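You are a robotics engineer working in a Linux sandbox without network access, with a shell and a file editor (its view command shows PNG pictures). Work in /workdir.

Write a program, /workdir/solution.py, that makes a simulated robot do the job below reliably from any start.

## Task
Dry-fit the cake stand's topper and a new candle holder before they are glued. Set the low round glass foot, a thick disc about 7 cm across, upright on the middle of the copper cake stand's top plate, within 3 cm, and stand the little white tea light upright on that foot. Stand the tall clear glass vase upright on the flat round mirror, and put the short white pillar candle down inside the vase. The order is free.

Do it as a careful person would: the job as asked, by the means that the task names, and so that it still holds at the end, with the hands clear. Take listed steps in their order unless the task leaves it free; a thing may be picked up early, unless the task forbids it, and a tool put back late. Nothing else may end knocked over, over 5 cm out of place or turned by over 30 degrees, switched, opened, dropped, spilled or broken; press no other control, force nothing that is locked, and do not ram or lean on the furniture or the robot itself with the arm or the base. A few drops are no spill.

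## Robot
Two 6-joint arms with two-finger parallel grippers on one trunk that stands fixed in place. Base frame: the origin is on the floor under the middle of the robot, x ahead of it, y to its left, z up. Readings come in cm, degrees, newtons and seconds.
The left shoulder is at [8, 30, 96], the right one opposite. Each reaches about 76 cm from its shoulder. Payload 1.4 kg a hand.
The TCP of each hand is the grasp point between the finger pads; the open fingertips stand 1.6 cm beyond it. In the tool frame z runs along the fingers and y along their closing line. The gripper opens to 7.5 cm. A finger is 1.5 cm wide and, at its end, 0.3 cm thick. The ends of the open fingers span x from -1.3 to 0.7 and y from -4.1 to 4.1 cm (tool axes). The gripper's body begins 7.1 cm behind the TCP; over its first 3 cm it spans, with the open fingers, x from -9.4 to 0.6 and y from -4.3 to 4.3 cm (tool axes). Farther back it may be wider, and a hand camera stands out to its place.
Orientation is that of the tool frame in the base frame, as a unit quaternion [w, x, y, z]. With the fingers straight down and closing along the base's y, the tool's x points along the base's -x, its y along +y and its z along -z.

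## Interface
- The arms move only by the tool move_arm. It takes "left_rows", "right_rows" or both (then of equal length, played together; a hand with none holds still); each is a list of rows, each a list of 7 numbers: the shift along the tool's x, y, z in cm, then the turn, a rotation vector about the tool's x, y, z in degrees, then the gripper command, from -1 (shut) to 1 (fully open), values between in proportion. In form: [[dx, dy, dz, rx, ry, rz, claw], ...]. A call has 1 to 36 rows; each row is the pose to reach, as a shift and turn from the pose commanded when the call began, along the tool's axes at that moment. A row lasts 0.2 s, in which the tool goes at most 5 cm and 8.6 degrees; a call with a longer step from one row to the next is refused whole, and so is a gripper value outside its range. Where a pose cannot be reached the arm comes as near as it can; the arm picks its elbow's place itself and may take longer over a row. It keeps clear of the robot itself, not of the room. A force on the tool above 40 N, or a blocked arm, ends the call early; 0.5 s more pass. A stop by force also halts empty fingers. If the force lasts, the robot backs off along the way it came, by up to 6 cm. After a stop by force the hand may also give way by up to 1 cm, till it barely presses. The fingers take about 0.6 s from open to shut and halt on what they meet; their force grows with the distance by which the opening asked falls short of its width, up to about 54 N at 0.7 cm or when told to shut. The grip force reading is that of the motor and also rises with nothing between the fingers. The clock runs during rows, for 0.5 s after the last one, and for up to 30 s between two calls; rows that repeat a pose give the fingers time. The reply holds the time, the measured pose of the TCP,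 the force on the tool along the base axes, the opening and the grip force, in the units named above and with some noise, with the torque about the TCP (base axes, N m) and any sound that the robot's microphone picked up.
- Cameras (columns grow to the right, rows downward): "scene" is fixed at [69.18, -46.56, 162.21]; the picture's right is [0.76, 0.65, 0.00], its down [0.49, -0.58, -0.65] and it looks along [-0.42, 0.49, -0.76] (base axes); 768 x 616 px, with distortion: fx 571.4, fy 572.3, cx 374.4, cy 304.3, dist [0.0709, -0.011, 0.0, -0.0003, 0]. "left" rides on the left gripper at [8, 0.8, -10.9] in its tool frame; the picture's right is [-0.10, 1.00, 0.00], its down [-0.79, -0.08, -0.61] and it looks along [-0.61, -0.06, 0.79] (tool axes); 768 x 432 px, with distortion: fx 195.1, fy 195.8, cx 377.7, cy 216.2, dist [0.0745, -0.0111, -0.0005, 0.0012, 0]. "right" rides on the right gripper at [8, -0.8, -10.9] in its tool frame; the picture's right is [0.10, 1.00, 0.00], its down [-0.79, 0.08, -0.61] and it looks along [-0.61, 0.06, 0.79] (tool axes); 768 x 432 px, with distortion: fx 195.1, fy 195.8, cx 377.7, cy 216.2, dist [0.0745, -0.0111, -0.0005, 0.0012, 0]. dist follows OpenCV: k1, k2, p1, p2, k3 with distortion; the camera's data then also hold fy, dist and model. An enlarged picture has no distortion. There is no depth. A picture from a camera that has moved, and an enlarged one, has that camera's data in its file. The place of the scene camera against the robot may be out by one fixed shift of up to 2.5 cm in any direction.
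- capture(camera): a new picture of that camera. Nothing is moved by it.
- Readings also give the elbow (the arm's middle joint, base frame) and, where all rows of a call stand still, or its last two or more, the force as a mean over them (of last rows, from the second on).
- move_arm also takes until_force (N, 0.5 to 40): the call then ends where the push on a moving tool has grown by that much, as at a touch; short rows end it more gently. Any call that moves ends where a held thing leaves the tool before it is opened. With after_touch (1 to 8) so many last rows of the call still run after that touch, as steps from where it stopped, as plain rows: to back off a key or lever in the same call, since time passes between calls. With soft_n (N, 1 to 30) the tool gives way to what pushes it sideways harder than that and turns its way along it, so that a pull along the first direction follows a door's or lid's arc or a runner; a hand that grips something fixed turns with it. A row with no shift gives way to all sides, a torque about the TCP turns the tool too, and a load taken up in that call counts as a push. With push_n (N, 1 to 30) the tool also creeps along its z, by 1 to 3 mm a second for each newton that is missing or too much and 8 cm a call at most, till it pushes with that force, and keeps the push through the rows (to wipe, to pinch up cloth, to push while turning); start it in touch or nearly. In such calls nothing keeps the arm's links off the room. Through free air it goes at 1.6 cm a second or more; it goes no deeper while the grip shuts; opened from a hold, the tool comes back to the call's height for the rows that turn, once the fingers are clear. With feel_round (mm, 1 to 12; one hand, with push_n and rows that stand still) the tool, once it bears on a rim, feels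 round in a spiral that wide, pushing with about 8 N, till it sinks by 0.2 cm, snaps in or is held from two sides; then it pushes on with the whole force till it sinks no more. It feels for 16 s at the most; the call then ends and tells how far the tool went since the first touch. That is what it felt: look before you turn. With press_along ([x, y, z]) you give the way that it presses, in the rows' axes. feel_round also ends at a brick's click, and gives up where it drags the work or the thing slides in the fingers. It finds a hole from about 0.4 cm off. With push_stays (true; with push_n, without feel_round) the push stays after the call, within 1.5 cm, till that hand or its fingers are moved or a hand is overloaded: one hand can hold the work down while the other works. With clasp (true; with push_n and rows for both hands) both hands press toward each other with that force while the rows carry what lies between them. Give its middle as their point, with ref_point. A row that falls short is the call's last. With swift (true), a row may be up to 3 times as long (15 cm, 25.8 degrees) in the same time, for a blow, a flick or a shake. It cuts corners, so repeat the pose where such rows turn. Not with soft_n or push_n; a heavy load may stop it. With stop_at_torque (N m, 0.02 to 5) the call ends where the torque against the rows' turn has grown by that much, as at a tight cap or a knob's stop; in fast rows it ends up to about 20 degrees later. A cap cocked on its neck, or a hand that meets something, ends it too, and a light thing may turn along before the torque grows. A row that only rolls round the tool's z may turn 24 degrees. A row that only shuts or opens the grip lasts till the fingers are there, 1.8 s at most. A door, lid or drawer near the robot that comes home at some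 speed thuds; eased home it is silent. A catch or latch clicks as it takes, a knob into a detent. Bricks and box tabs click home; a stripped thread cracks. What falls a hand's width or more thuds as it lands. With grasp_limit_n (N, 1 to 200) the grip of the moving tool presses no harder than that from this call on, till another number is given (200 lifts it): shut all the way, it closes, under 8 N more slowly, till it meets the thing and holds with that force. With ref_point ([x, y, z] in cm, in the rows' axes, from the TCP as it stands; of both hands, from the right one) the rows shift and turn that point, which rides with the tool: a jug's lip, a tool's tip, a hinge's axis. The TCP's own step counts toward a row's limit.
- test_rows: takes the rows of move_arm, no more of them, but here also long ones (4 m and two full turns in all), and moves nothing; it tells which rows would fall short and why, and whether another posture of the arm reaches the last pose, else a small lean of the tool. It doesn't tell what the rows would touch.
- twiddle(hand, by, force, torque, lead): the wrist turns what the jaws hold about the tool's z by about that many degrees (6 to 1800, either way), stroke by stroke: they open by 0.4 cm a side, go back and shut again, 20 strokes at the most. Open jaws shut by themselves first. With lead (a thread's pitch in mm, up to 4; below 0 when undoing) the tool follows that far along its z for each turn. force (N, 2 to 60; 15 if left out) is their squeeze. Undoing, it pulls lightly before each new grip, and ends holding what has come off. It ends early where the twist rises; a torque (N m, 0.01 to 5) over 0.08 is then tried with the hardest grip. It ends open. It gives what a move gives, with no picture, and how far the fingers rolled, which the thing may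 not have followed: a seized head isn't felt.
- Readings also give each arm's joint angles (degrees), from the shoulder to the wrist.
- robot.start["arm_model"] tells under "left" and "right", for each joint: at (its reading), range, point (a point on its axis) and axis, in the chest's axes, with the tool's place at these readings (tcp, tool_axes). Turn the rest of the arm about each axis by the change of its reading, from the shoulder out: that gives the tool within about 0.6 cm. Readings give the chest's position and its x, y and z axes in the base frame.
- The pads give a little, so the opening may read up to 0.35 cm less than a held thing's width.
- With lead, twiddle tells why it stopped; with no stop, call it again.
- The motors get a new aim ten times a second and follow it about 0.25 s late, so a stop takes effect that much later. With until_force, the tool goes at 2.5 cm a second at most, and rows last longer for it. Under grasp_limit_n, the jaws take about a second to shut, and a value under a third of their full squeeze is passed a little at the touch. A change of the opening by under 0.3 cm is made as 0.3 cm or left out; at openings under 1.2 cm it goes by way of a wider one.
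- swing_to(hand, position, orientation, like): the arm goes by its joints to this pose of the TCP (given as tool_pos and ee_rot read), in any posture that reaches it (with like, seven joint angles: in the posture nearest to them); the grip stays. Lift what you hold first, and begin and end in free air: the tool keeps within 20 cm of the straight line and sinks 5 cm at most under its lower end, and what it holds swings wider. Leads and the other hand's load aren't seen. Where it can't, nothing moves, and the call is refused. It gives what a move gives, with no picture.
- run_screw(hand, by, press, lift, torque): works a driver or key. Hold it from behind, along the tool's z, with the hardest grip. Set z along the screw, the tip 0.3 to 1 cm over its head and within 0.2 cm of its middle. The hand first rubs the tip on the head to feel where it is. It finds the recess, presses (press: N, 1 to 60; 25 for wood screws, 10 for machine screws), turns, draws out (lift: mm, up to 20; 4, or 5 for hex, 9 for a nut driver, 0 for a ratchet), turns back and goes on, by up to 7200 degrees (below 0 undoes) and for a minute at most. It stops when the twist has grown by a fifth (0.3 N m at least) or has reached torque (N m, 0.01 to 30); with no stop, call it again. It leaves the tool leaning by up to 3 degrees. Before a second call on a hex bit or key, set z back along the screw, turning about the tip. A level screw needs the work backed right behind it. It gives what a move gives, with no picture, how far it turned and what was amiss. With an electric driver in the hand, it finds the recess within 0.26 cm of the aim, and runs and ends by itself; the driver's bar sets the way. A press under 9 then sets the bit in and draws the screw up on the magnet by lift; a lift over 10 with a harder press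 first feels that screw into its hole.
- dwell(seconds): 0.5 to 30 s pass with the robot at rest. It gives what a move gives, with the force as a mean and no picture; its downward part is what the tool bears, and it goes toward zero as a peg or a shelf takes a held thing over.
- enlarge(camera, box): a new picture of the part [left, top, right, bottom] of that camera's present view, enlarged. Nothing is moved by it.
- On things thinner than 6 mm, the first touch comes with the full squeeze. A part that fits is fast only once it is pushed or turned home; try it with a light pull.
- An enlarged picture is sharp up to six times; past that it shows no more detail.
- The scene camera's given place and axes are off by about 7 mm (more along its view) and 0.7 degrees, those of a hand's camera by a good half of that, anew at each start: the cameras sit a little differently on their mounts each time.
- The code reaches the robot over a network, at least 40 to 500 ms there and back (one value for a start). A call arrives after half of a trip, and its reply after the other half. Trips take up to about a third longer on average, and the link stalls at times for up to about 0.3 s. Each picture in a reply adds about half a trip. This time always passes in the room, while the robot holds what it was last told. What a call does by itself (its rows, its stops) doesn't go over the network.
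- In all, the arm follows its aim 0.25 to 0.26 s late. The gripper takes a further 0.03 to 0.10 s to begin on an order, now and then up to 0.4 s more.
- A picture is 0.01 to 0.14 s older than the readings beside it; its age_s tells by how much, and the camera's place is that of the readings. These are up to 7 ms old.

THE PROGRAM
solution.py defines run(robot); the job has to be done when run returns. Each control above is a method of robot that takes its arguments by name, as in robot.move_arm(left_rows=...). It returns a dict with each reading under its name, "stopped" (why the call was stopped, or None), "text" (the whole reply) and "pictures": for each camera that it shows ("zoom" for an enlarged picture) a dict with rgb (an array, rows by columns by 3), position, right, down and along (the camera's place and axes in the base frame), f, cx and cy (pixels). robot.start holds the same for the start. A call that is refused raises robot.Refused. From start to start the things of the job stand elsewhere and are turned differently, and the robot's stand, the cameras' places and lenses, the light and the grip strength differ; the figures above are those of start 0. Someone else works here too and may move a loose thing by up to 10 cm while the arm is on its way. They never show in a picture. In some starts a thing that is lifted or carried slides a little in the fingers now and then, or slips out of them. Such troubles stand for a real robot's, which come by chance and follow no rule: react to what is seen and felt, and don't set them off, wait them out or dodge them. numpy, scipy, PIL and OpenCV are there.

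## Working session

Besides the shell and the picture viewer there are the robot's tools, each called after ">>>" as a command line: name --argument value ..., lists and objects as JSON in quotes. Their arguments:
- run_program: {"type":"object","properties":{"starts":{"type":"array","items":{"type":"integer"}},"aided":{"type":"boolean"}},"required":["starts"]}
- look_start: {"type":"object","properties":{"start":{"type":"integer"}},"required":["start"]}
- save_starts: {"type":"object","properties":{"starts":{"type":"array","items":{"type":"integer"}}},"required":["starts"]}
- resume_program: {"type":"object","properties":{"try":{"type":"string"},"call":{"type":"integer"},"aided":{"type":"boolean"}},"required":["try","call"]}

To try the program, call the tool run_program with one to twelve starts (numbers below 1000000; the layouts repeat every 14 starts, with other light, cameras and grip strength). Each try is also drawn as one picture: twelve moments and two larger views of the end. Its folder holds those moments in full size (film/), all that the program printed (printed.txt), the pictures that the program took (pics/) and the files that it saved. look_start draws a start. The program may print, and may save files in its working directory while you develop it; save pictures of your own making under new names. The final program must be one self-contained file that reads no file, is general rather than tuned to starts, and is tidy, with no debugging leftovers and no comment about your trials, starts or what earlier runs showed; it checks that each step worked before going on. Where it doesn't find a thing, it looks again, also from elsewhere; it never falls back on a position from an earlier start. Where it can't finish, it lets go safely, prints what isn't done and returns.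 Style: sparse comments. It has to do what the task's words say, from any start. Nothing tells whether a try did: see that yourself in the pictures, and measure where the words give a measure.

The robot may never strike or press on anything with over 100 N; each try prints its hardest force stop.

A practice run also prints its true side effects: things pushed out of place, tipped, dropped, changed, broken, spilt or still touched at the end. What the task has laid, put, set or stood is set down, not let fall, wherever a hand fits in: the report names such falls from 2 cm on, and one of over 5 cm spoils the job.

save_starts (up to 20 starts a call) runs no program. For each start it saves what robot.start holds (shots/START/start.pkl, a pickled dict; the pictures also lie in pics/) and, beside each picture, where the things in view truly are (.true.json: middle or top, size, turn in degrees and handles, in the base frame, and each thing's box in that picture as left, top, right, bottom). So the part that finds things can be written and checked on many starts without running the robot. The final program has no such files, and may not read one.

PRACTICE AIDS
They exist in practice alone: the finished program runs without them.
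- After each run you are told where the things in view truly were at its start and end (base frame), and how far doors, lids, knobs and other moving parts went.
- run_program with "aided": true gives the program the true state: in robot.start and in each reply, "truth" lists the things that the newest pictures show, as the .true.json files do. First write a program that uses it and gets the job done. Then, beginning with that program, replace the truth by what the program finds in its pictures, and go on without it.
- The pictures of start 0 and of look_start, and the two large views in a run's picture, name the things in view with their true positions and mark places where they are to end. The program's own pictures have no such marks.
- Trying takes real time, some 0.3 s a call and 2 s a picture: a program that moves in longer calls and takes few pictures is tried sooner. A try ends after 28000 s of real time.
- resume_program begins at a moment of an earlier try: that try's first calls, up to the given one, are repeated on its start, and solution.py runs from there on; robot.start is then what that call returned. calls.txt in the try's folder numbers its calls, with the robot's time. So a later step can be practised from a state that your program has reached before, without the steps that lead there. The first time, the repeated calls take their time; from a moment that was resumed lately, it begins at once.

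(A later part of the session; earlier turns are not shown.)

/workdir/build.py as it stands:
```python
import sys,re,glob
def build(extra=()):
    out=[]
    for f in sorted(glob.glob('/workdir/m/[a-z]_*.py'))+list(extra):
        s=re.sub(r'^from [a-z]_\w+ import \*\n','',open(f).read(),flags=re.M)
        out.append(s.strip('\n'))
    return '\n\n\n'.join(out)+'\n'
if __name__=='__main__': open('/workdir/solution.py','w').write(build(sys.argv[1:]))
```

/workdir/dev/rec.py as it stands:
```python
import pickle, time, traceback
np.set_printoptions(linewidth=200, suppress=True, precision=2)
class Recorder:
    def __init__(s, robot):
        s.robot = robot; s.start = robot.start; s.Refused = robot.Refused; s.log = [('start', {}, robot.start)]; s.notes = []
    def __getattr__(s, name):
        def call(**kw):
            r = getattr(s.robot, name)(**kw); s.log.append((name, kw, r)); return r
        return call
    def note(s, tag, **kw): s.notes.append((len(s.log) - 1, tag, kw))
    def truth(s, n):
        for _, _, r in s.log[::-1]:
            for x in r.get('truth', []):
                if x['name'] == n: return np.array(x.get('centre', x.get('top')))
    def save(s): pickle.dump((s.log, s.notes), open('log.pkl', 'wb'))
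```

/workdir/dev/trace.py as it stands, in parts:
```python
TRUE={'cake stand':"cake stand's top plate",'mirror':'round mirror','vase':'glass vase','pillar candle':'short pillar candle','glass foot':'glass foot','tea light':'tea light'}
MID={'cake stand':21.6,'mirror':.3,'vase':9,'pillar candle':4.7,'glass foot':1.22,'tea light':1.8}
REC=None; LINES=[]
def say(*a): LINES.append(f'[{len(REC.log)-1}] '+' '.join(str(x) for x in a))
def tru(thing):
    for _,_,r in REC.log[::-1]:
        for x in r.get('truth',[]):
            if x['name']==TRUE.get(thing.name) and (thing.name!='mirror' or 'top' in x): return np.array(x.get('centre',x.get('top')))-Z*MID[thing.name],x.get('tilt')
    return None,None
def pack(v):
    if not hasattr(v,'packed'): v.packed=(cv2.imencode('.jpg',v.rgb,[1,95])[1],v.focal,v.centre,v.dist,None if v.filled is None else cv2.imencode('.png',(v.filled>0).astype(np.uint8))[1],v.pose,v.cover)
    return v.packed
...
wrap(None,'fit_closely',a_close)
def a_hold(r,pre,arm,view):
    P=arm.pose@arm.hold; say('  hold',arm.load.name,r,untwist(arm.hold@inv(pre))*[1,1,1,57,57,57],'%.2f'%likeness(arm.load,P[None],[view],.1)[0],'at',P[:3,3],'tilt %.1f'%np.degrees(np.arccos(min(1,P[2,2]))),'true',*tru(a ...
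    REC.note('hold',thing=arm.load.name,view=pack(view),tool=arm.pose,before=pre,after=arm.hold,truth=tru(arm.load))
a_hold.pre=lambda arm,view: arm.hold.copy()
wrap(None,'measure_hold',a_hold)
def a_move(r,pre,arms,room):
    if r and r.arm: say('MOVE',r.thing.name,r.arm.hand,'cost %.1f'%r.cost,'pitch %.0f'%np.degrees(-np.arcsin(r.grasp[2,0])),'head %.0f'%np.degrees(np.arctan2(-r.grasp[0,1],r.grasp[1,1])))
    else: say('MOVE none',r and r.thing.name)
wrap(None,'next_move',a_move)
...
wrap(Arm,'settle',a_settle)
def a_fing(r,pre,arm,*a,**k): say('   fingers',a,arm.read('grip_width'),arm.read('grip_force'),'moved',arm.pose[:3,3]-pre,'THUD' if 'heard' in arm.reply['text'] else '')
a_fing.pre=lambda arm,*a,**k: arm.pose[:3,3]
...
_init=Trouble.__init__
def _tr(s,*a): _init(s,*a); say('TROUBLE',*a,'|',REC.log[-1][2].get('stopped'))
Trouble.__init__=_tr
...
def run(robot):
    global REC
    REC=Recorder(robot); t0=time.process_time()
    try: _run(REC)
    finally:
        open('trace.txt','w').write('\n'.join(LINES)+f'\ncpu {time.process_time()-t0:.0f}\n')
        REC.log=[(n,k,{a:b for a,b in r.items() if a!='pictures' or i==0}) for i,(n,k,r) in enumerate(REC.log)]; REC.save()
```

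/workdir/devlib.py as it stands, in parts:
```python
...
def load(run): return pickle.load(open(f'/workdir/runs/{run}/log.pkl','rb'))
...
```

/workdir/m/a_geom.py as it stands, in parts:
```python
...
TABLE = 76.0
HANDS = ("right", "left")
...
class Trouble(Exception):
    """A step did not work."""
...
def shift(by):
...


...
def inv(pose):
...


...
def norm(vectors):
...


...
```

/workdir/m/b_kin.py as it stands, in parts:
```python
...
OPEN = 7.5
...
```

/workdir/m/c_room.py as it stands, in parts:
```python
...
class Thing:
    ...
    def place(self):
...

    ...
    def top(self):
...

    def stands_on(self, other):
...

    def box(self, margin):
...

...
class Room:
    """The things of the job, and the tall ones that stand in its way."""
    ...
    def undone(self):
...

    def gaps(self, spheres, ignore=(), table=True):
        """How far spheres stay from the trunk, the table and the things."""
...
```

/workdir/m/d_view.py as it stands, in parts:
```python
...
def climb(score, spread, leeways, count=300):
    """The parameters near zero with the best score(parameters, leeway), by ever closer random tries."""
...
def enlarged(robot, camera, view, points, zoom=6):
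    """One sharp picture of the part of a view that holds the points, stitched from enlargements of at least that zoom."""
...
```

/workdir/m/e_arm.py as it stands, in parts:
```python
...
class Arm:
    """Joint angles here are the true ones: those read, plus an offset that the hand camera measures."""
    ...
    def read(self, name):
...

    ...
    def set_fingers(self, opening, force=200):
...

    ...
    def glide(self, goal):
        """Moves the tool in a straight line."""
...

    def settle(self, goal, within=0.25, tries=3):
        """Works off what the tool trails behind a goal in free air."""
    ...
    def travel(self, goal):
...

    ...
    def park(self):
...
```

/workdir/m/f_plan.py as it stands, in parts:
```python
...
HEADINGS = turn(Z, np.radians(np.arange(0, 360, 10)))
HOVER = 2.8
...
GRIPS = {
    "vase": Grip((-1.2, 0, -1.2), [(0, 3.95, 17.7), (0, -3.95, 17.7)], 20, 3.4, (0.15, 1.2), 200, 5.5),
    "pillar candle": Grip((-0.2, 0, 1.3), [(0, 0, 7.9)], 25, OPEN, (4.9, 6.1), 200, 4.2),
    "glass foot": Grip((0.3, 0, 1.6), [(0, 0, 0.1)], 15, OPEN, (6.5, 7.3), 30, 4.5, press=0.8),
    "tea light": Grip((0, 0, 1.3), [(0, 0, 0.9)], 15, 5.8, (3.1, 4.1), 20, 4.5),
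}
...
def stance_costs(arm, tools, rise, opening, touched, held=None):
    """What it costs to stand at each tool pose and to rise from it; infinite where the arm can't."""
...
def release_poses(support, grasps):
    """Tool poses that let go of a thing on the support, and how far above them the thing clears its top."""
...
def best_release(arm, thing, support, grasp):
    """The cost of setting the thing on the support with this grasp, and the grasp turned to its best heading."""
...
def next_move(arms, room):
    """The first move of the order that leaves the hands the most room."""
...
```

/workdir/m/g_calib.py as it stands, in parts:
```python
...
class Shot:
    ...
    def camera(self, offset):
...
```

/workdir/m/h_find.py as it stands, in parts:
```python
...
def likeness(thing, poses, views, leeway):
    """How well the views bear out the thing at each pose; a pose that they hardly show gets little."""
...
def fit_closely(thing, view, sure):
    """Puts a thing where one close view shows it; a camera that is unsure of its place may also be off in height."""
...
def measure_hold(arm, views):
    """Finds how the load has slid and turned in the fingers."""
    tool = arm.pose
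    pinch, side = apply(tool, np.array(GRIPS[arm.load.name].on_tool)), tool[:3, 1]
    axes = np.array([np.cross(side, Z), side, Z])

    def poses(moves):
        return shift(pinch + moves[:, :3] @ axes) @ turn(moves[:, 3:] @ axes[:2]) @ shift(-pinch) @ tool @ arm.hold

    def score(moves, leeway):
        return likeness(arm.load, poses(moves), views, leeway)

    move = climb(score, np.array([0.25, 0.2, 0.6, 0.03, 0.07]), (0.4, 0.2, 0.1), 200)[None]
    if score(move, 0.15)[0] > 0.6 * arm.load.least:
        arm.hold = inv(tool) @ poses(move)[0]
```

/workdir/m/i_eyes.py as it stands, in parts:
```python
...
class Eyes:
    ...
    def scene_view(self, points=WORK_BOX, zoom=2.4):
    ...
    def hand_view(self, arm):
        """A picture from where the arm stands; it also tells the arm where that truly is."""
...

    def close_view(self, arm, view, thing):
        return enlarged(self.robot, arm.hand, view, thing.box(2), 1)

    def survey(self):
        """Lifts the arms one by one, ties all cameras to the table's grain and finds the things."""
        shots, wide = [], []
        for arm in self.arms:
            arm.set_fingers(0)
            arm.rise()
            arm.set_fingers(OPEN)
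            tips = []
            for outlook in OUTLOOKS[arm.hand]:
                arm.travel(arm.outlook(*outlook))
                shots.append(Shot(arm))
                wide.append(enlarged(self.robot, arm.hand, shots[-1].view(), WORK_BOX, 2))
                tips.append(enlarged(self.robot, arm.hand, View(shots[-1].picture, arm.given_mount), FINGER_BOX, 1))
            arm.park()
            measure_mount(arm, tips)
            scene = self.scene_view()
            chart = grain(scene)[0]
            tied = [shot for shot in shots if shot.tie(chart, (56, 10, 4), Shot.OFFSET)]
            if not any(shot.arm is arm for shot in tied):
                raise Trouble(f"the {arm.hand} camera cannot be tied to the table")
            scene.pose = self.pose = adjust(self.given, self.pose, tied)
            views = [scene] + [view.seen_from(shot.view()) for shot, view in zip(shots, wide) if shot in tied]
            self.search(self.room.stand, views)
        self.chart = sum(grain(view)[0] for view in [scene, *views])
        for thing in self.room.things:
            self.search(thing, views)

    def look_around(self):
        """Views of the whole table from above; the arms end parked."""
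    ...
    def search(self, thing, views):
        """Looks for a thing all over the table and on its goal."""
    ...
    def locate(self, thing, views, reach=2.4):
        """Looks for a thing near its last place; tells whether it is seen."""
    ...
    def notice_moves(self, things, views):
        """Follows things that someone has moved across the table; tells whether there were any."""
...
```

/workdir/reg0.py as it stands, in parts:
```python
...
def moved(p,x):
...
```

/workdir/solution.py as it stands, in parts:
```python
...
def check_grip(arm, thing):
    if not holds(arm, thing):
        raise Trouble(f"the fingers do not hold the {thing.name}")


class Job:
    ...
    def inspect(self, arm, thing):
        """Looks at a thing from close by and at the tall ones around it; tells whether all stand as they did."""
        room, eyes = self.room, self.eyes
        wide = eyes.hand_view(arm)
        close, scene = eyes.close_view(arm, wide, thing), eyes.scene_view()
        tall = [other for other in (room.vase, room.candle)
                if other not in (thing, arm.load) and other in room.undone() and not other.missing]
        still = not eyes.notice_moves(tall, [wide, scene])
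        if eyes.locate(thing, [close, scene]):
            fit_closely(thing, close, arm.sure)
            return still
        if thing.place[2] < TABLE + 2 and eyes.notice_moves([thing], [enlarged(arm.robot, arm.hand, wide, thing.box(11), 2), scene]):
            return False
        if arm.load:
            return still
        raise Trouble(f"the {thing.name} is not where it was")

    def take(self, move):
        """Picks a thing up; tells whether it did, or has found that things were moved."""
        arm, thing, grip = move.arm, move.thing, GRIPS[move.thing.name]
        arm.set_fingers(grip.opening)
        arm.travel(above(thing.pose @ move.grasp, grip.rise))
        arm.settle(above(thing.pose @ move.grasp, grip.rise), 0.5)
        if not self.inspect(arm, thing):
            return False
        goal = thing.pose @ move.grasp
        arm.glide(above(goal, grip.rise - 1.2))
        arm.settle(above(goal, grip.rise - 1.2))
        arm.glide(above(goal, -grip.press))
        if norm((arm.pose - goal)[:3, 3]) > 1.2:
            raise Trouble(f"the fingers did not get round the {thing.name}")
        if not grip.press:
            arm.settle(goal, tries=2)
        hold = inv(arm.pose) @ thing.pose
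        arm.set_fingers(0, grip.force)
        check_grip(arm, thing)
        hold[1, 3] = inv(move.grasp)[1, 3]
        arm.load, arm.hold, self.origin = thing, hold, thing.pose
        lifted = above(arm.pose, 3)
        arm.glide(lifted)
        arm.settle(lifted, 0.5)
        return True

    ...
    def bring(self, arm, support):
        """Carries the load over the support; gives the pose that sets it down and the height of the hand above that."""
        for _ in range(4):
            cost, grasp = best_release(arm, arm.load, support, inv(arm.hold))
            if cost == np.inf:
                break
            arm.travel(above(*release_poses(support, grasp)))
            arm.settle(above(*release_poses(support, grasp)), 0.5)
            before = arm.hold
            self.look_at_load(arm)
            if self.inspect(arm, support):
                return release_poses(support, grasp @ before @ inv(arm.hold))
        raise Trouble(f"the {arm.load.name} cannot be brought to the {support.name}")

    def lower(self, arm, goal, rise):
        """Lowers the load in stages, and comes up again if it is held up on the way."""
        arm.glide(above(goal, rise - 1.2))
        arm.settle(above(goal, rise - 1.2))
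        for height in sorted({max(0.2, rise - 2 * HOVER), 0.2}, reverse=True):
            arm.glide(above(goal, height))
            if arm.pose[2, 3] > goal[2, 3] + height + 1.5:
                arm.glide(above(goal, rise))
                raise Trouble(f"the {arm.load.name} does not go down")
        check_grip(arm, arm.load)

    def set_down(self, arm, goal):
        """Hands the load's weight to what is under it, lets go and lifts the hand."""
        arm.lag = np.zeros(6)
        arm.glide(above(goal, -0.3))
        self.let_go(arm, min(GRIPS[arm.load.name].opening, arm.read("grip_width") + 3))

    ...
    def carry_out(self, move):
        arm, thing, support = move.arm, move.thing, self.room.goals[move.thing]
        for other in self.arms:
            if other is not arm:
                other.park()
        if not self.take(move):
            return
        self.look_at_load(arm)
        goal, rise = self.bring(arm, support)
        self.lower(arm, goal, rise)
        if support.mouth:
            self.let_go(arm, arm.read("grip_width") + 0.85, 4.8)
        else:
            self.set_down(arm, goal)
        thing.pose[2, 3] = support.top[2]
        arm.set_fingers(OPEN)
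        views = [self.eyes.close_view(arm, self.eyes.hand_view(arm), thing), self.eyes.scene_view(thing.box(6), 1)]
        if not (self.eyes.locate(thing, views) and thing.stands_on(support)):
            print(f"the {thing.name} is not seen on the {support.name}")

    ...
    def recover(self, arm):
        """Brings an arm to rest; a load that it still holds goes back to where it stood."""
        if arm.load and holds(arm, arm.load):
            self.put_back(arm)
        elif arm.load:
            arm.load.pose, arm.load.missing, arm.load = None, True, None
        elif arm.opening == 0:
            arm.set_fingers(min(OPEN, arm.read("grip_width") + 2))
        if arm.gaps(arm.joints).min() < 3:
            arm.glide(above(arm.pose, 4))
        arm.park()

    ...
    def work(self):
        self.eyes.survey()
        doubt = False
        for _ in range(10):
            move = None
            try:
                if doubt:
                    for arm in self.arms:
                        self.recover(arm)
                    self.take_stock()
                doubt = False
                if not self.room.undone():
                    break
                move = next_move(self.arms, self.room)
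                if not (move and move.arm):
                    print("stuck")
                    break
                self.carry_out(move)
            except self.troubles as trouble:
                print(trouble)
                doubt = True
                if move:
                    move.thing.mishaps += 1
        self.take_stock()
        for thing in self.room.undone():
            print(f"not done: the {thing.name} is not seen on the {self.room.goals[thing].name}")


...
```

View /workdir/v/a.png

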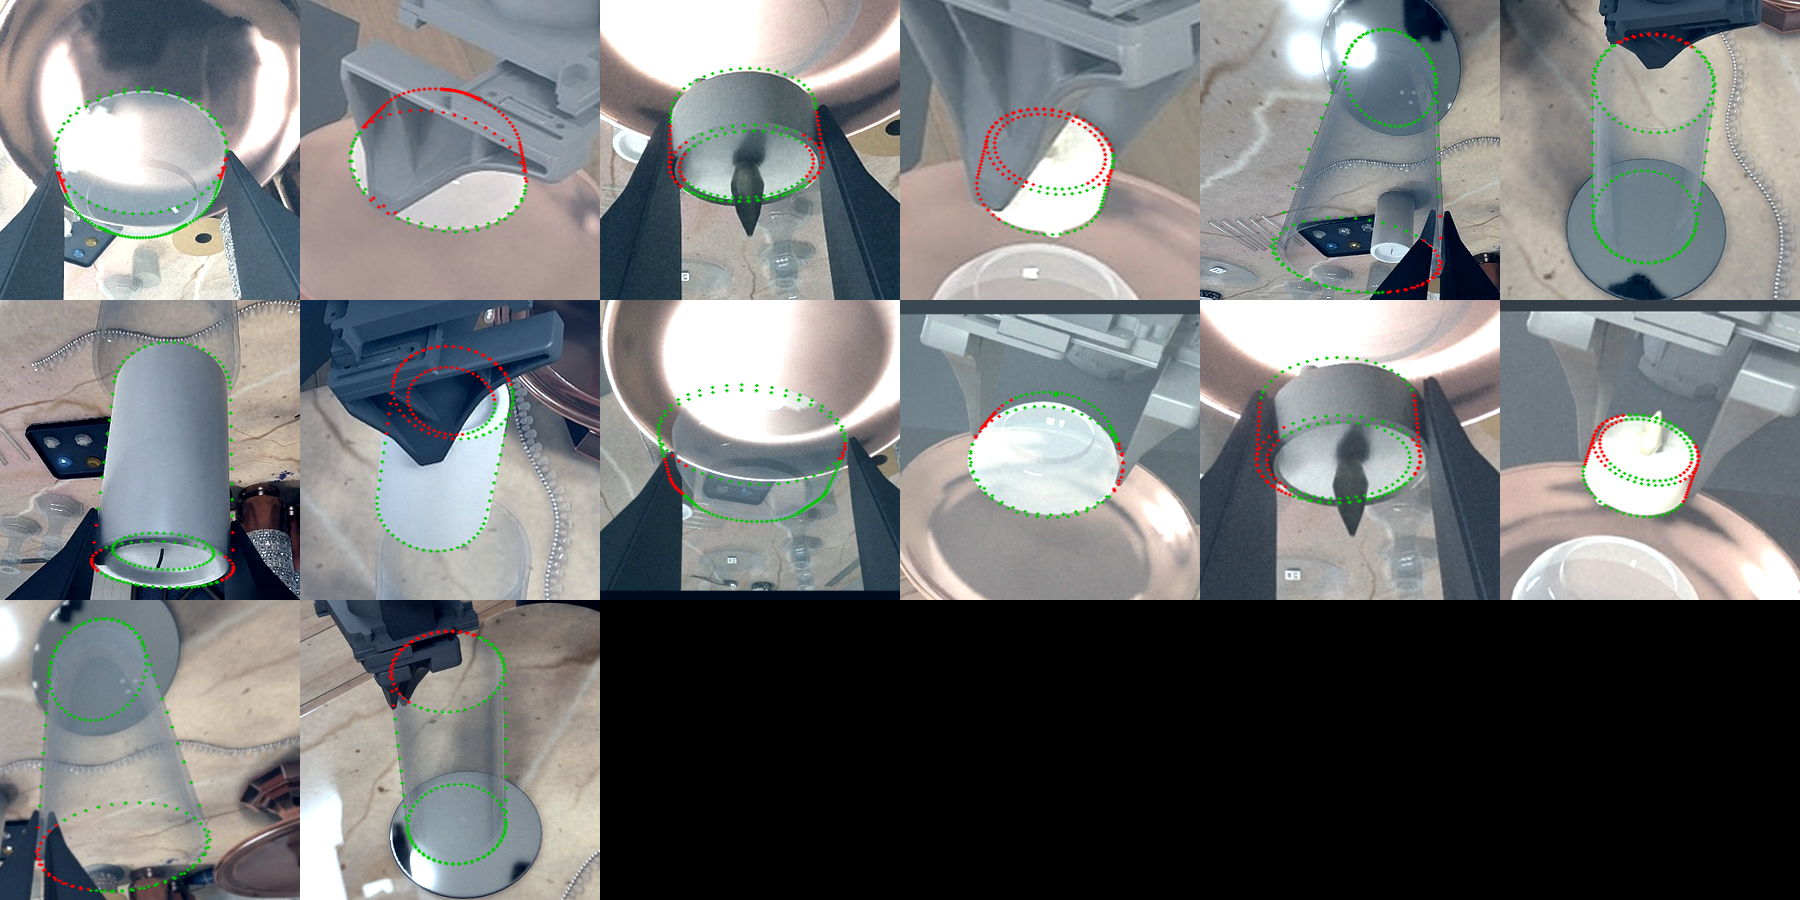

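```bash
cd /workdir && python3 - <<'E'
s=open('m/h_find.py').read()
s=s.replace("""    move = climb(score, np.array([0.25, 0.2, 0.6, 0.03, 0.07]), (0.4, 0.2, 0.1), 200)[None]
""","""    lean = 0.07 if arm.load.height > 5 else 0.03
    move = climb(score, np.array([0.25, 0.2, 0.6, lean / 2, lean]), (0.4, 0.2, 0.1), 200)[None]
""")
open('m/h_find.py','w').write(s)
s=open('m/i_eyes.py').read()
s=s.replace('''    def close_view(self, arm, view, thing):
        return enlarged(self.robot, arm.hand, view, thing.box(2), 1)
''','''    def close_views(self, arm, wide, *things):
        """The things, enlarged from the hand's view and from the scene camera."""
        points = np.vstack([thing.box(2.5) for thing in things])
        return [enlarged(self.robot, arm.hand, wide, points, 1), self.scene_view(points, 1)]
''')
s=s.replace("""        for arm in self.arms:
            arm.set_fingers(OPEN)
            for outlook""","""        for arm in self.arms:
            for outlook""")
open('m/i_eyes.py','w').write(s)
E
cat > m/j_job.py <<'E'
from i_eyes import *
# ---------------------------------------------------------------- the job

def above(pose, height):
    return shift(height * Z) @ pose


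def holds(arm, thing):
    least, most = GRIPS[thing.name].width
    return least < arm.read("grip_width") < most and arm.read("grip_force") > 5


def check_grip(arm, thing):
    if not holds(arm, thing):
        raise Trouble(f"the fingers do not hold the {thing.name}")


class Job:
    def __init__(self, robot):
        self.room = Room()
        self.arms = [Arm(robot, hand, self.room) for hand in HANDS]
        self.eyes = Eyes(robot, self.room, self.arms)
        self.troubles = (Trouble, robot.Refused)
        self.origin = None

    def inspect(self, arm, thing):
        """Looks at a thing, the load and the tall things around; tells whether all stand as they did."""
        room, eyes = self.room, self.eyes
        wide = eyes.hand_view(arm)
        if arm.load:
            arm.load.pose = arm.pose @ arm.hold
        close = eyes.close_views(arm, wide, thing, arm.load or thing)
        if arm.load:
            measure_hold(arm, close)
        seen = eyes.locate(thing, close)
        if seen:
            fit_closely(thing, close[0], arm.sure)
        loose = [other for other in (room.vase, room.candle)
                 if other not in (thing, arm.load) and other in room.undone() and not other.missing]
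        if not seen and thing.place[2] < TABLE + 2:
            wide, loose = enlarged(arm.robot, arm.hand, wide, thing.box(11), 2), [thing, *loose]
        if loose and eyes.notice_moves(loose, [wide, eyes.scene_view()]):
            return False
        if not (seen or arm.load):
            raise Trouble(f"the {thing.name} is not where it was")
        return True

    def take(self, move):
        """Picks a thing up; tells whether it did, or has found that things were moved."""
        arm, thing, grip = move.arm, move.thing, GRIPS[move.thing.name]
        arm.set_fingers(grip.opening)
        arm.travel(above(thing.pose @ move.grasp, grip.rise))
        arm.settle(above(thing.pose @ move.grasp, grip.rise), 0.5)
        if not self.inspect(arm, thing):
            return False
        goal = thing.pose @ move.grasp
        arm.glide(above(goal, grip.rise - 1.2))
        arm.settle(above(goal, grip.rise - 1.2))
        arm.glide(above(goal, -grip.press))
        if norm((arm.pose - goal)[:3, 3]) > 1.2:
            raise Trouble(f"the fingers did not get round the {thing.name}")
        if not grip.press:
            arm.settle(goal, tries=2)
        hold = inv(arm.pose) @ thing.pose
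        arm.set_fingers(0, grip.force)
        check_grip(arm, thing)
        hold[1, 3] = inv(move.grasp)[1, 3]
        arm.load, arm.hold, self.origin = thing, hold, thing.pose
        lifted = above(arm.pose, 3)
        arm.glide(lifted)
        arm.settle(lifted, 0.5)
        check_grip(arm, thing)
        return True

    def bring(self, arm, support):
        """Carries the load over the support; gives the pose that sets it down and the height of the hand above that."""
        for _ in range(4):
            cost, grasp = best_release(arm, arm.load, support, inv(arm.hold))
            if cost == np.inf:
                break
            arm.travel(above(*release_poses(support, grasp)))
            arm.settle(above(*release_poses(support, grasp)), 0.5)
            check_grip(arm, arm.load)
            before = arm.hold
            if self.inspect(arm, support):
                return release_poses(support, grasp @ before @ inv(arm.hold))
        raise Trouble(f"the {arm.load.name} cannot be brought to the {support.name}")

    def lower(self, arm, goal, rise):
        """Lowers the load in stages, and comes up again if it is held up on the way."""
        arm.glide(above(goal, rise - 1.2))
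        arm.settle(above(goal, rise - 1.2))
        for height in sorted({max(0.2, rise - 2 * HOVER), 0.2}, reverse=True):
            arm.glide(above(goal, height))
            if arm.pose[2, 3] > goal[2, 3] + height + 1.8:
                arm.glide(above(goal, rise))
                raise Trouble(f"the {arm.load.name} does not go down")
        check_grip(arm, arm.load)

    def set_down(self, arm, goal):
        """Hands the load's weight to what is under it, lets go and lifts the hand."""
        arm.lag = np.zeros(6)
        arm.glide(above(goal, -0.5))
        self.let_go(arm, min(GRIPS[arm.load.name].opening, arm.read("grip_width") + 3))

    def let_go(self, arm, *openings):
        thing, pose = arm.load, arm.pose
        thing.pose = shift((pose @ arm.hold)[:3, 3])
        for opening in openings:
            arm.set_fingers(opening)
        arm.load, arm.lag = None, np.zeros(6)
        arm.glide(above(pose, GRIPS[thing.name].rise))

    def carry_out(self, move):
        arm, thing, support = move.arm, move.thing, self.room.goals[move.thing]
        for other in self.arms:
            if other is not arm:
                other.park()
        if not self.take(move):
            return
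        goal, rise = self.bring(arm, support)
        self.lower(arm, goal, rise)
        if support.mouth:
            self.let_go(arm, arm.read("grip_width") + 0.85, 4.8)
        else:
            self.set_down(arm, goal)
        thing.pose[2, 3] = support.top[2]
        views = self.eyes.close_views(arm, self.eyes.hand_view(arm), thing)
        if not (self.eyes.locate(thing, views) and thing.stands_on(support)):
            raise Trouble(f"the {thing.name} is not seen on the {support.name}")

    def put_back(self, arm):
        grip = GRIPS[arm.load.name]
        goals = self.origin @ HEADINGS @ inv(arm.hold)
        goal = goals[stance_costs(arm, goals, grip.rise, grip.opening, [arm.load], arm.load).argmin()]
        arm.travel(above(goal, grip.rise))
        arm.settle(above(goal, grip.rise), 0.5)
        self.set_down(arm, goal)

    def recover(self, arm):
        """Brings an arm to rest; a load that it still holds goes back to where it stood."""
        if arm.load and holds(arm, arm.load):
            self.put_back(arm)
        elif arm.load:
            arm.load.pose, arm.load.missing, arm.load = None, True, None
        elif arm.opening == 0:
            arm.set_fingers(min(OPEN, arm.read("grip_width") + 2))
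        if arm.gaps(arm.joints).min() < 3:
            arm.glide(above(arm.pose, 4))
        arm.park()

    def take_stock(self):
        for arm in self.arms:
            self.recover(arm)
        views = self.eyes.look_around()
        for thing in self.room.needed:
            if thing.missing or not self.eyes.locate(thing, views):
                self.eyes.search(thing, views)

    def confirm(self):
        """Looks at the finished work with both hands clear of it."""
        for arm in self.arms:
            arm.park()
        for thing, support in self.room.goals.items():
            if not (self.eyes.locate(thing, [self.eyes.scene_view(thing.box(2.5), 1)]) and thing.stands_on(support)):
                raise Trouble(f"the {thing.name} is not seen on the {support.name}")

    def work(self):
        self.eyes.survey()
        doubt = False
        for _ in range(10):
            move = None
            try:
                if doubt:
                    self.take_stock()
                if not self.room.undone():
                    if not doubt:
                        self.confirm()
                    break
                doubt = False
                move = next_move(self.arms, self.room)
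                if not (move and move.arm):
                    print("stuck")
                    break
                self.carry_out(move)
            except self.troubles as trouble:
                print(trouble)
                doubt = True
                if move:
                    move.thing.mishaps += 1
        for arm in self.arms:
            self.recover(arm)
        for thing in self.room.undone():
            print(f"not done: the {thing.name} is not seen on the {self.room.goals[thing].name}")


def run(robot):
    Job(robot).work()
E
python3 - <<'E'
s=open('/workdir/dev/trace.py').read()
a=s.index("def a_hold"); b=s.index("a_hold.pre")
s=s[:a]+'''def a_hold(r,pre,arm,views):
    P=arm.pose@arm.hold; B=arm.pose@pre; say('  hold',arm.load.name,(P-B)[:3,3],np.array([likeness(arm.load,P[None],[v],.15)[0] for v in views]),'at',P[:3,3],'tilt %.1f'%np.degrees(np.arccos(min(1,P[2,2]))),'true',*tru(arm.load),'w',arm.read('grip_width'))
    REC.note('hold',thing=arm.load.name,views=[pack(v) for v in views],tool=arm.pose,before=pre,after=arm.hold,truth=tru(arm.load))
'''+s[b:]
s=s.replace("f'\\ncpu {time.process_time()-t0:.0f}\\n'","f'\\ncpu {time.process_time()-t0:.0f} rss {__import__(\"resource\").getrusage(0).ru_maxrss//1024}\\n'")
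s=s.replace("REC.log[-1][2].get('stopped'))","REC.log[-1][2].get('stopped'),REC.log[-1][2].get('time'),*[(n,x['centre'],x.get('tilt')) for x in REC.log[-1][2].get('truth',[]) for n in TRUE if x['name']==TRUE[n] and n in str(a)+str(HELD)])")
s=s.replace("REC=None; LINES=[]","REC=None; LINES=[]; HELD=None")
s=s.replace("def a_move(r,pre,arms,room):\n","def a_move(r,pre,arms,room):\n    global HELD; HELD=r and r.thing.name\n")
open('/workdir/dev/trace.py','w').write(s)
s=open('/workdir/dev/rec.py').read()
s=s.replace("s.log.append((name, kw, r))","s.log.append((name, kw, {a:b for a,b in r.items() if a!='pictures'}))")
open('/workdir/dev/rec.py','w').write(s)
E
python3 build.py dev/rec.py dev/trace.py
```

```text
(no output)
```

>>> run_program --starts '[0,1,3,4]' --aided true

```text
start 0: the program ran to its end; ended at 759 s after 621 calls; force stops 0; side effects: none; picture: runs/023_start0/film.png
truly, at the start (base frame, cm): glass foot middle [56.1, 13.5, 77.2], turned -151.0 degrees; cake stand's top plate top [38.3, 20.3, 97.6], turned -45.0 degrees; tea light middle [35.0, 1.8, 77.8], turned -157.0 degrees; glass foot's top top [56.1, 13.5, 78.5], turned -151.0 degrees; glass vase middle [50.8, -29.3, 85.0], turned 124.0 degrees; round mirror top [42.4, -7.1, 76.3], turned -45.0 degrees; short pillar candle middle [60.3, -2.8, 80.7], turned 132.0 degrees; glue gun switch middle [50.2, 37.4, 79.0], slid to 0.6 (shut 0.0, open 0.6); loaded glue stick middle [46.7, 35.7, 77.6], slid to 0.0 (shut 0.0, open 9.6); glue gun middle [55.2, 39.2, 77.3], turned -9.0 degrees; glue gun trigger middle [53.2, 38.8, 77.3], turned to -0.0 degrees (shut 0.0, open 17.0); cake stand middle [38.4, 20.1, 87.5], turned -45.0 degrees; short candle holder middle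 [64.5, 27.9, 85.8], turned -25.0 degrees; wire stand middle [59.3, 35.8, 77.4], turned to -0.0 degrees (shut 0.0, open 75.0); tall candle holder middle [65.1, 36.9, 87.8], turned -5.0 degrees; ribbon spool middle [70.6, 21.2, 78.9], turned -45.0 degrees
truly, at the end (base frame, cm): glass foot middle [38.8, 20.5, 98.9], turned -91.0 degrees; cake stand's top plate top [38.3, 20.3, 97.6], turned -45.0 degrees; tea light middle [38.7, 20.7, 101.9], turned -167.0 degrees; glass foot's top top [38.8, 20.5, 100.1], turned -91.0 degrees; glass vase middle [42.5, -7.1, 85.3], turned 149.0 degrees; short pillar candle middle [42.7, -7.5, 81.9], turned 126.0 degrees; cake stand middle [38.4, 20.1, 87.5], turned -45.0 degrees; loaded glue stick middle [46.7, 35.7, 77.6], slid to 0.0 (shut 0.0, open 9.6); glue gun middle [55.2, 39.2, 77.3], turned -9.0 degrees; glue gun trigger middle [53.2, 38.8, 77.3], turned to -0.0 degrees (shut 0.0, open 17.0)
truly, parts that move: glue gun switch slides from 0 (shut) to 6 (open) mm: 6 at the start, 6 to 6 on the way, 6 at the end; loaded glue stick slides from 0 (shut) to 96 (open) mm: 0 at the start, 0 to 0 on the way, 0 at the end; glue gun trigger turns from 0 (shut) to 17 (open) degrees: -0 at the start, -0 to -0 on the way, -0 at the end; wire stand turns from 0 (shut) to 75 (open) degrees: -0 at the start, -0 to -0 on the way, -0 at the end
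the right arm was stopped
the pillar candle is not where it was
the pillar candle is not where it was
the pillar candle is not where it was
the pillar candle is not where it was

start 1: the program ran to its end; ended at 310 s after 290 calls; force stops 0; side effects: none; picture: runs/023_start1/film.png
truly, at the start (base frame, cm): glass foot middle [55.1, 13.5, 77.2], turned -59.0 degrees; cake stand's top plate top [38.3, 20.3, 97.6], turned -45.0 degrees; tea light middle [36.2, 2.5, 77.8], turned 53.0 degrees; glass foot's top top [55.1, 13.5, 78.5], turned -59.0 degrees; glass vase middle [52.4, -14.6, 85.0], turned 148.0 degrees; round mirror top [42.4, -7.1, 76.3], turned -45.0 degrees; short pillar candle middle [63.4, -6.9, 80.7], turned -137.0 degrees; glue gun switch middle [50.2, 37.4, 79.0], slid to 0.6 (shut 0.0, open 0.6); loaded glue stick middle [46.7, 35.7, 77.6], slid to 0.0 (shut 0.0, open 9.6); glue gun middle [55.2, 39.2, 77.3], turned -9.0 degrees; glue gun trigger middle [53.2, 38.8, 77.3], turned to -0.0 degrees (shut 0.0, open 17.0); cake stand middle [38.4, 20.1, 87.5], turned -45.0 degrees; short candle holder middle [64.5, 27.9, 85.8], turned -25.0 degrees; wire stand middle [59.3, 35.8, 77.4], turned to -0.0 degrees (shut 0.0, open 75.0); tall candle holder middle [65.1, 36.9, 87.8], turned -5.0 degrees; ribbon spool middle [70.6, 21.2, 78.9], turned -45.0 degrees
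truly, at the end (base frame, cm): glass foot middle [38.4, 20.7, 98.9], turned 1.0 degrees; cake stand's top plate top [38.3, 20.3, 97.6], turned -45.0 degrees; tea light middle [38.6, 20.3, 101.9], turned 43.0 degrees; glass foot's top top [38.4, 20.7, 100.1], turned 1.0 degrees; glass vase middle [41.9, -7.1, 85.3], turned 166.0 degrees; round mirror top [42.4, -7.1, 76.3], turned -45.0 degrees; short pillar candle middle [42.1, -7.2, 81.9], turned -139.0 degrees; cake stand middle [38.4, 20.1, 87.5], turned -45.0 degrees; loaded glue stick middle [46.7, 35.7, 77.6], slid to 0.0 (shut 0.0, open 9.6); glue gun middle [55.2, 39.2, 77.3], turned -9.0 degrees; glue gun trigger middle [53.2, 38.8, 77.3], turned to -0.0 degrees (shut 0.0, open 17.0)
truly, parts that move: glue gun switch slides from 0 (shut) to 6 (open) mm: 6 at the start, 6 to 6 on the way, 6 at the end; loaded glue stick slides from 0 (shut) to 96 (open) mm: 0 at the start, 0 to 0 on the way, 0 at the end; glue gun trigger turns from 0 (shut) to 17 (open) degrees: -0 at the start, -0 to -0 on the way, -0 at the end; wire stand turns from 0 (shut) to 75 (open) degrees: -0 at the start, -0 to -0 on the way, -0 at the end
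the pillar candle is not seen on the vase

start 3: the program ran to its end; ended at 323 s after 292 calls; force stops 0; side effects: none; picture: runs/023_start3/film.png
truly, at the start (base frame, cm): glass foot middle [53.0, 13.0, 77.2], turned 138.0 degrees; cake stand's top plate top [38.3, 20.3, 97.6], turned -45.0 degrees; tea light middle [35.2, 1.0, 77.8], turned 164.0 degrees; glass foot's top top [53.0, 13.0, 78.5], turned 138.0 degrees; glass vase middle [53.1, -26.9, 85.0], turned 52.0 degrees; round mirror top [42.4, -7.1, 76.3], turned -45.0 degrees; short pillar candle middle [58.7, 2.1, 80.7], turned -45.0 degrees; cake stand middle [38.4, 20.1, 87.5], turned -45.0 degrees; loaded glue stick middle [46.7, 35.7, 77.6], slid to 0.0 (shut 0.0, open 9.6); glue gun switch middle [50.2, 37.4, 79.0], slid to 0.6 (shut 0.0, open 0.6); glue gun middle [55.2, 39.2, 77.3], turned -9.0 degrees; glue gun trigger middle [53.2, 38.8, 77.3], turned to -0.0 degrees (shut 0.0, open 17.0); wire stand middle [59.3, 35.8, 77.4], turned to -0.0 degrees (shut 0.0, open 75.0); short candle holder middle [64.5, 27.9, 85.8], turned -25.0 degrees; bead trim middle [41.9, 7.0, 77.2]; tall candle holder middle [65.1, 36.9, 87.8], turned -5.0 degrees
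truly, at the end (base frame, cm): glass foot middle [38.7, 20.3, 98.9], turned 87.0 degrees; cake stand's top plate top [38.4, 20.3, 97.6], turned -45.0 degrees; tea light middle [38.8, 19.9, 101.9], turned -176.0 degrees; glass foot's top top [38.7, 20.3, 100.1], turned 87.0 degrees; glass vase middle [42.4, -6.9, 85.3], turned 77.0 degrees; round mirror top [42.4, -7.1, 76.3], turned -45.0 degrees; short pillar candle middle [42.6, -7.2, 81.9], turned -84.0 degrees; cake stand middle [38.4, 20.1, 87.5], turned -45.0 degrees; loaded glue stick middle [46.7, 35.7, 77.6], slid to 0.0 (shut 0.0, open 9.6); glue gun middle [55.2, 39.2, 77.3], turned -9.0 degrees; glue gun trigger middle [53.2, 38.8, 77.3], turned to -0.0 degrees (shut 0.0, open 17.0)
truly, parts that move: loaded glue stick slides from 0 (shut) to 96 (open) mm: 0 at the start, 0 to 0 on the way, 0 at the end; glue gun switch slides from 0 (shut) to 6 (open) mm: 6 at the start, 6 to 6 on the way, 6 at the end; glue gun trigger turns from 0 (shut) to 17 (open) degrees: -0 at the start, -0 to -0 on the way, -0 at the end; wire stand turns from 0 (shut) to 75 (open) degrees: -0 at the start, -0 to -0 on the way, -0 at the end
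the pillar candle is not seen on the vase

start 4: the program crashed; ended at 279 s after 214 calls; force stops 0; side effects: none; picture: runs/023_start4/film.png
truly, at the start (base frame, cm): glass foot middle [46.5, 4.7, 77.2], turned -144.0 degrees; cake stand's top plate top [34.8, 16.8, 97.6], turned -45.0 degrees; tea light middle [33.3, -2.1, 77.8], turned 149.0 degrees; glass foot's top top [46.5, 4.7, 78.5], turned -144.0 degrees; glass vase middle [49.8, -29.3, 85.0], turned -37.0 degrees; round mirror top [38.9, -10.6, 76.3], turned -45.0 degrees; short pillar candle middle [53.2, -3.5, 80.7], turned -127.0 degrees; loaded glue stick middle [43.2, 32.2, 77.6], slid to 0.0 (shut 0.0, open 9.6); glue gun switch middle [46.7, 33.8, 79.0], slid to 0.6 (shut 0.0, open 0.6); cake stand middle [34.9, 16.6, 87.5], turned -45.0 degrees; glue gun middle [51.6, 35.7, 77.3], turned -9.0 degrees; glue gun trigger middle [49.7, 35.2, 77.3], turned to -0.0 degrees (shut 0.0, open 17.0); wire stand middle [55.8, 32.2, 77.4], turned to -0.0 degrees (shut 0.0, open 75.0); tall candle holder middle [61.5, 33.4, 87.8], turned -5.0 degrees; short candle holder middle [60.9, 24.4, 85.8], turned -25.0 degrees; round mirror middle [38.9, -10.6, 76.1], turned -45.0 degrees
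truly, at the end (base frame, cm): glass foot middle [34.8, 16.9, 98.9], turned 166.0 degrees; cake stand's top plate top [34.8, 16.8, 97.6], turned -45.0 degrees; tea light middle [34.4, 16.6, 101.9], turned 166.0 degrees; glass foot's top top [34.8, 16.9, 100.1], turned 166.0 degrees; glass vase middle [38.8, -10.6, 85.3], turned -10.0 degrees; round mirror top [38.9, -10.6, 76.3], turned -45.0 degrees; short pillar candle middle [38.6, -10.6, 81.9], turned -167.0 degrees; cake stand middle [34.9, 16.6, 87.5], turned -45.0 degrees; glue gun switch middle [46.7, 33.8, 79.0], slid to 0.6 (shut 0.0, open 0.6); glue gun middle [51.6, 35.7, 77.3], turned -9.0 degrees; glue gun trigger middle [49.7, 35.2, 77.3], turned to -0.0 degrees (shut 0.0, open 17.0)
truly, parts that move: loaded glue stick slides from 0 (shut) to 96 (open) mm: 0 at the start, 0 to 0 on the way, 0 at the end; glue gun switch slides from 0 (shut) to 6 (open) mm: 6 at the start, 6 to 6 on the way, 6 at the end; glue gun trigger turns from 0 (shut) to 17 (open) degrees: -0 at the start, -0 to -0 on the way, -0 at the end; wire stand turns from 0 (shut) to 75 (open) degrees: -0 at the start, -0 to -0 on the way, -0 at the end
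Traceback (most recent call last):
  File "solution.py", line 1249, in run
    try: _run(REC)
         ~~~~^^^^^
  File "solution.py", line 1176, in run
    Job(robot).work()
    ~~~~~~~~~~~~~~~^^
  File "solution.py", line 1156, in work
    self.confirm()
    ~~~~~~~~~~~~^^
  File "solution.py", line 1144, in confirm
    raise Trouble(f"the {thing.name} is not seen on the {support.name}")
          ~~~~~~~^^^^^^^^^^^^^^^^^^^^^^^^^^^^^^^^^^^^^^^^^^^^^^^^^^^^^^^
  File "solution.py", line 1243, in _tr
    def _tr(s,*a): _init(s,*a); say('TROUBLE',*a,'|',REC.log[-1][2].get('stopped'),REC.log[-1][2].get('time'),*[(n,x['centre'],x.get('tilt')) for x in REC.log[-1][2].get('truth',[]) for n in TRUE if x['name']==TRUE[n] and n in str(a)+str(HELD)])
                                                                                                                   ~^^^^^^^^^^
KeyError: 'centre'
```

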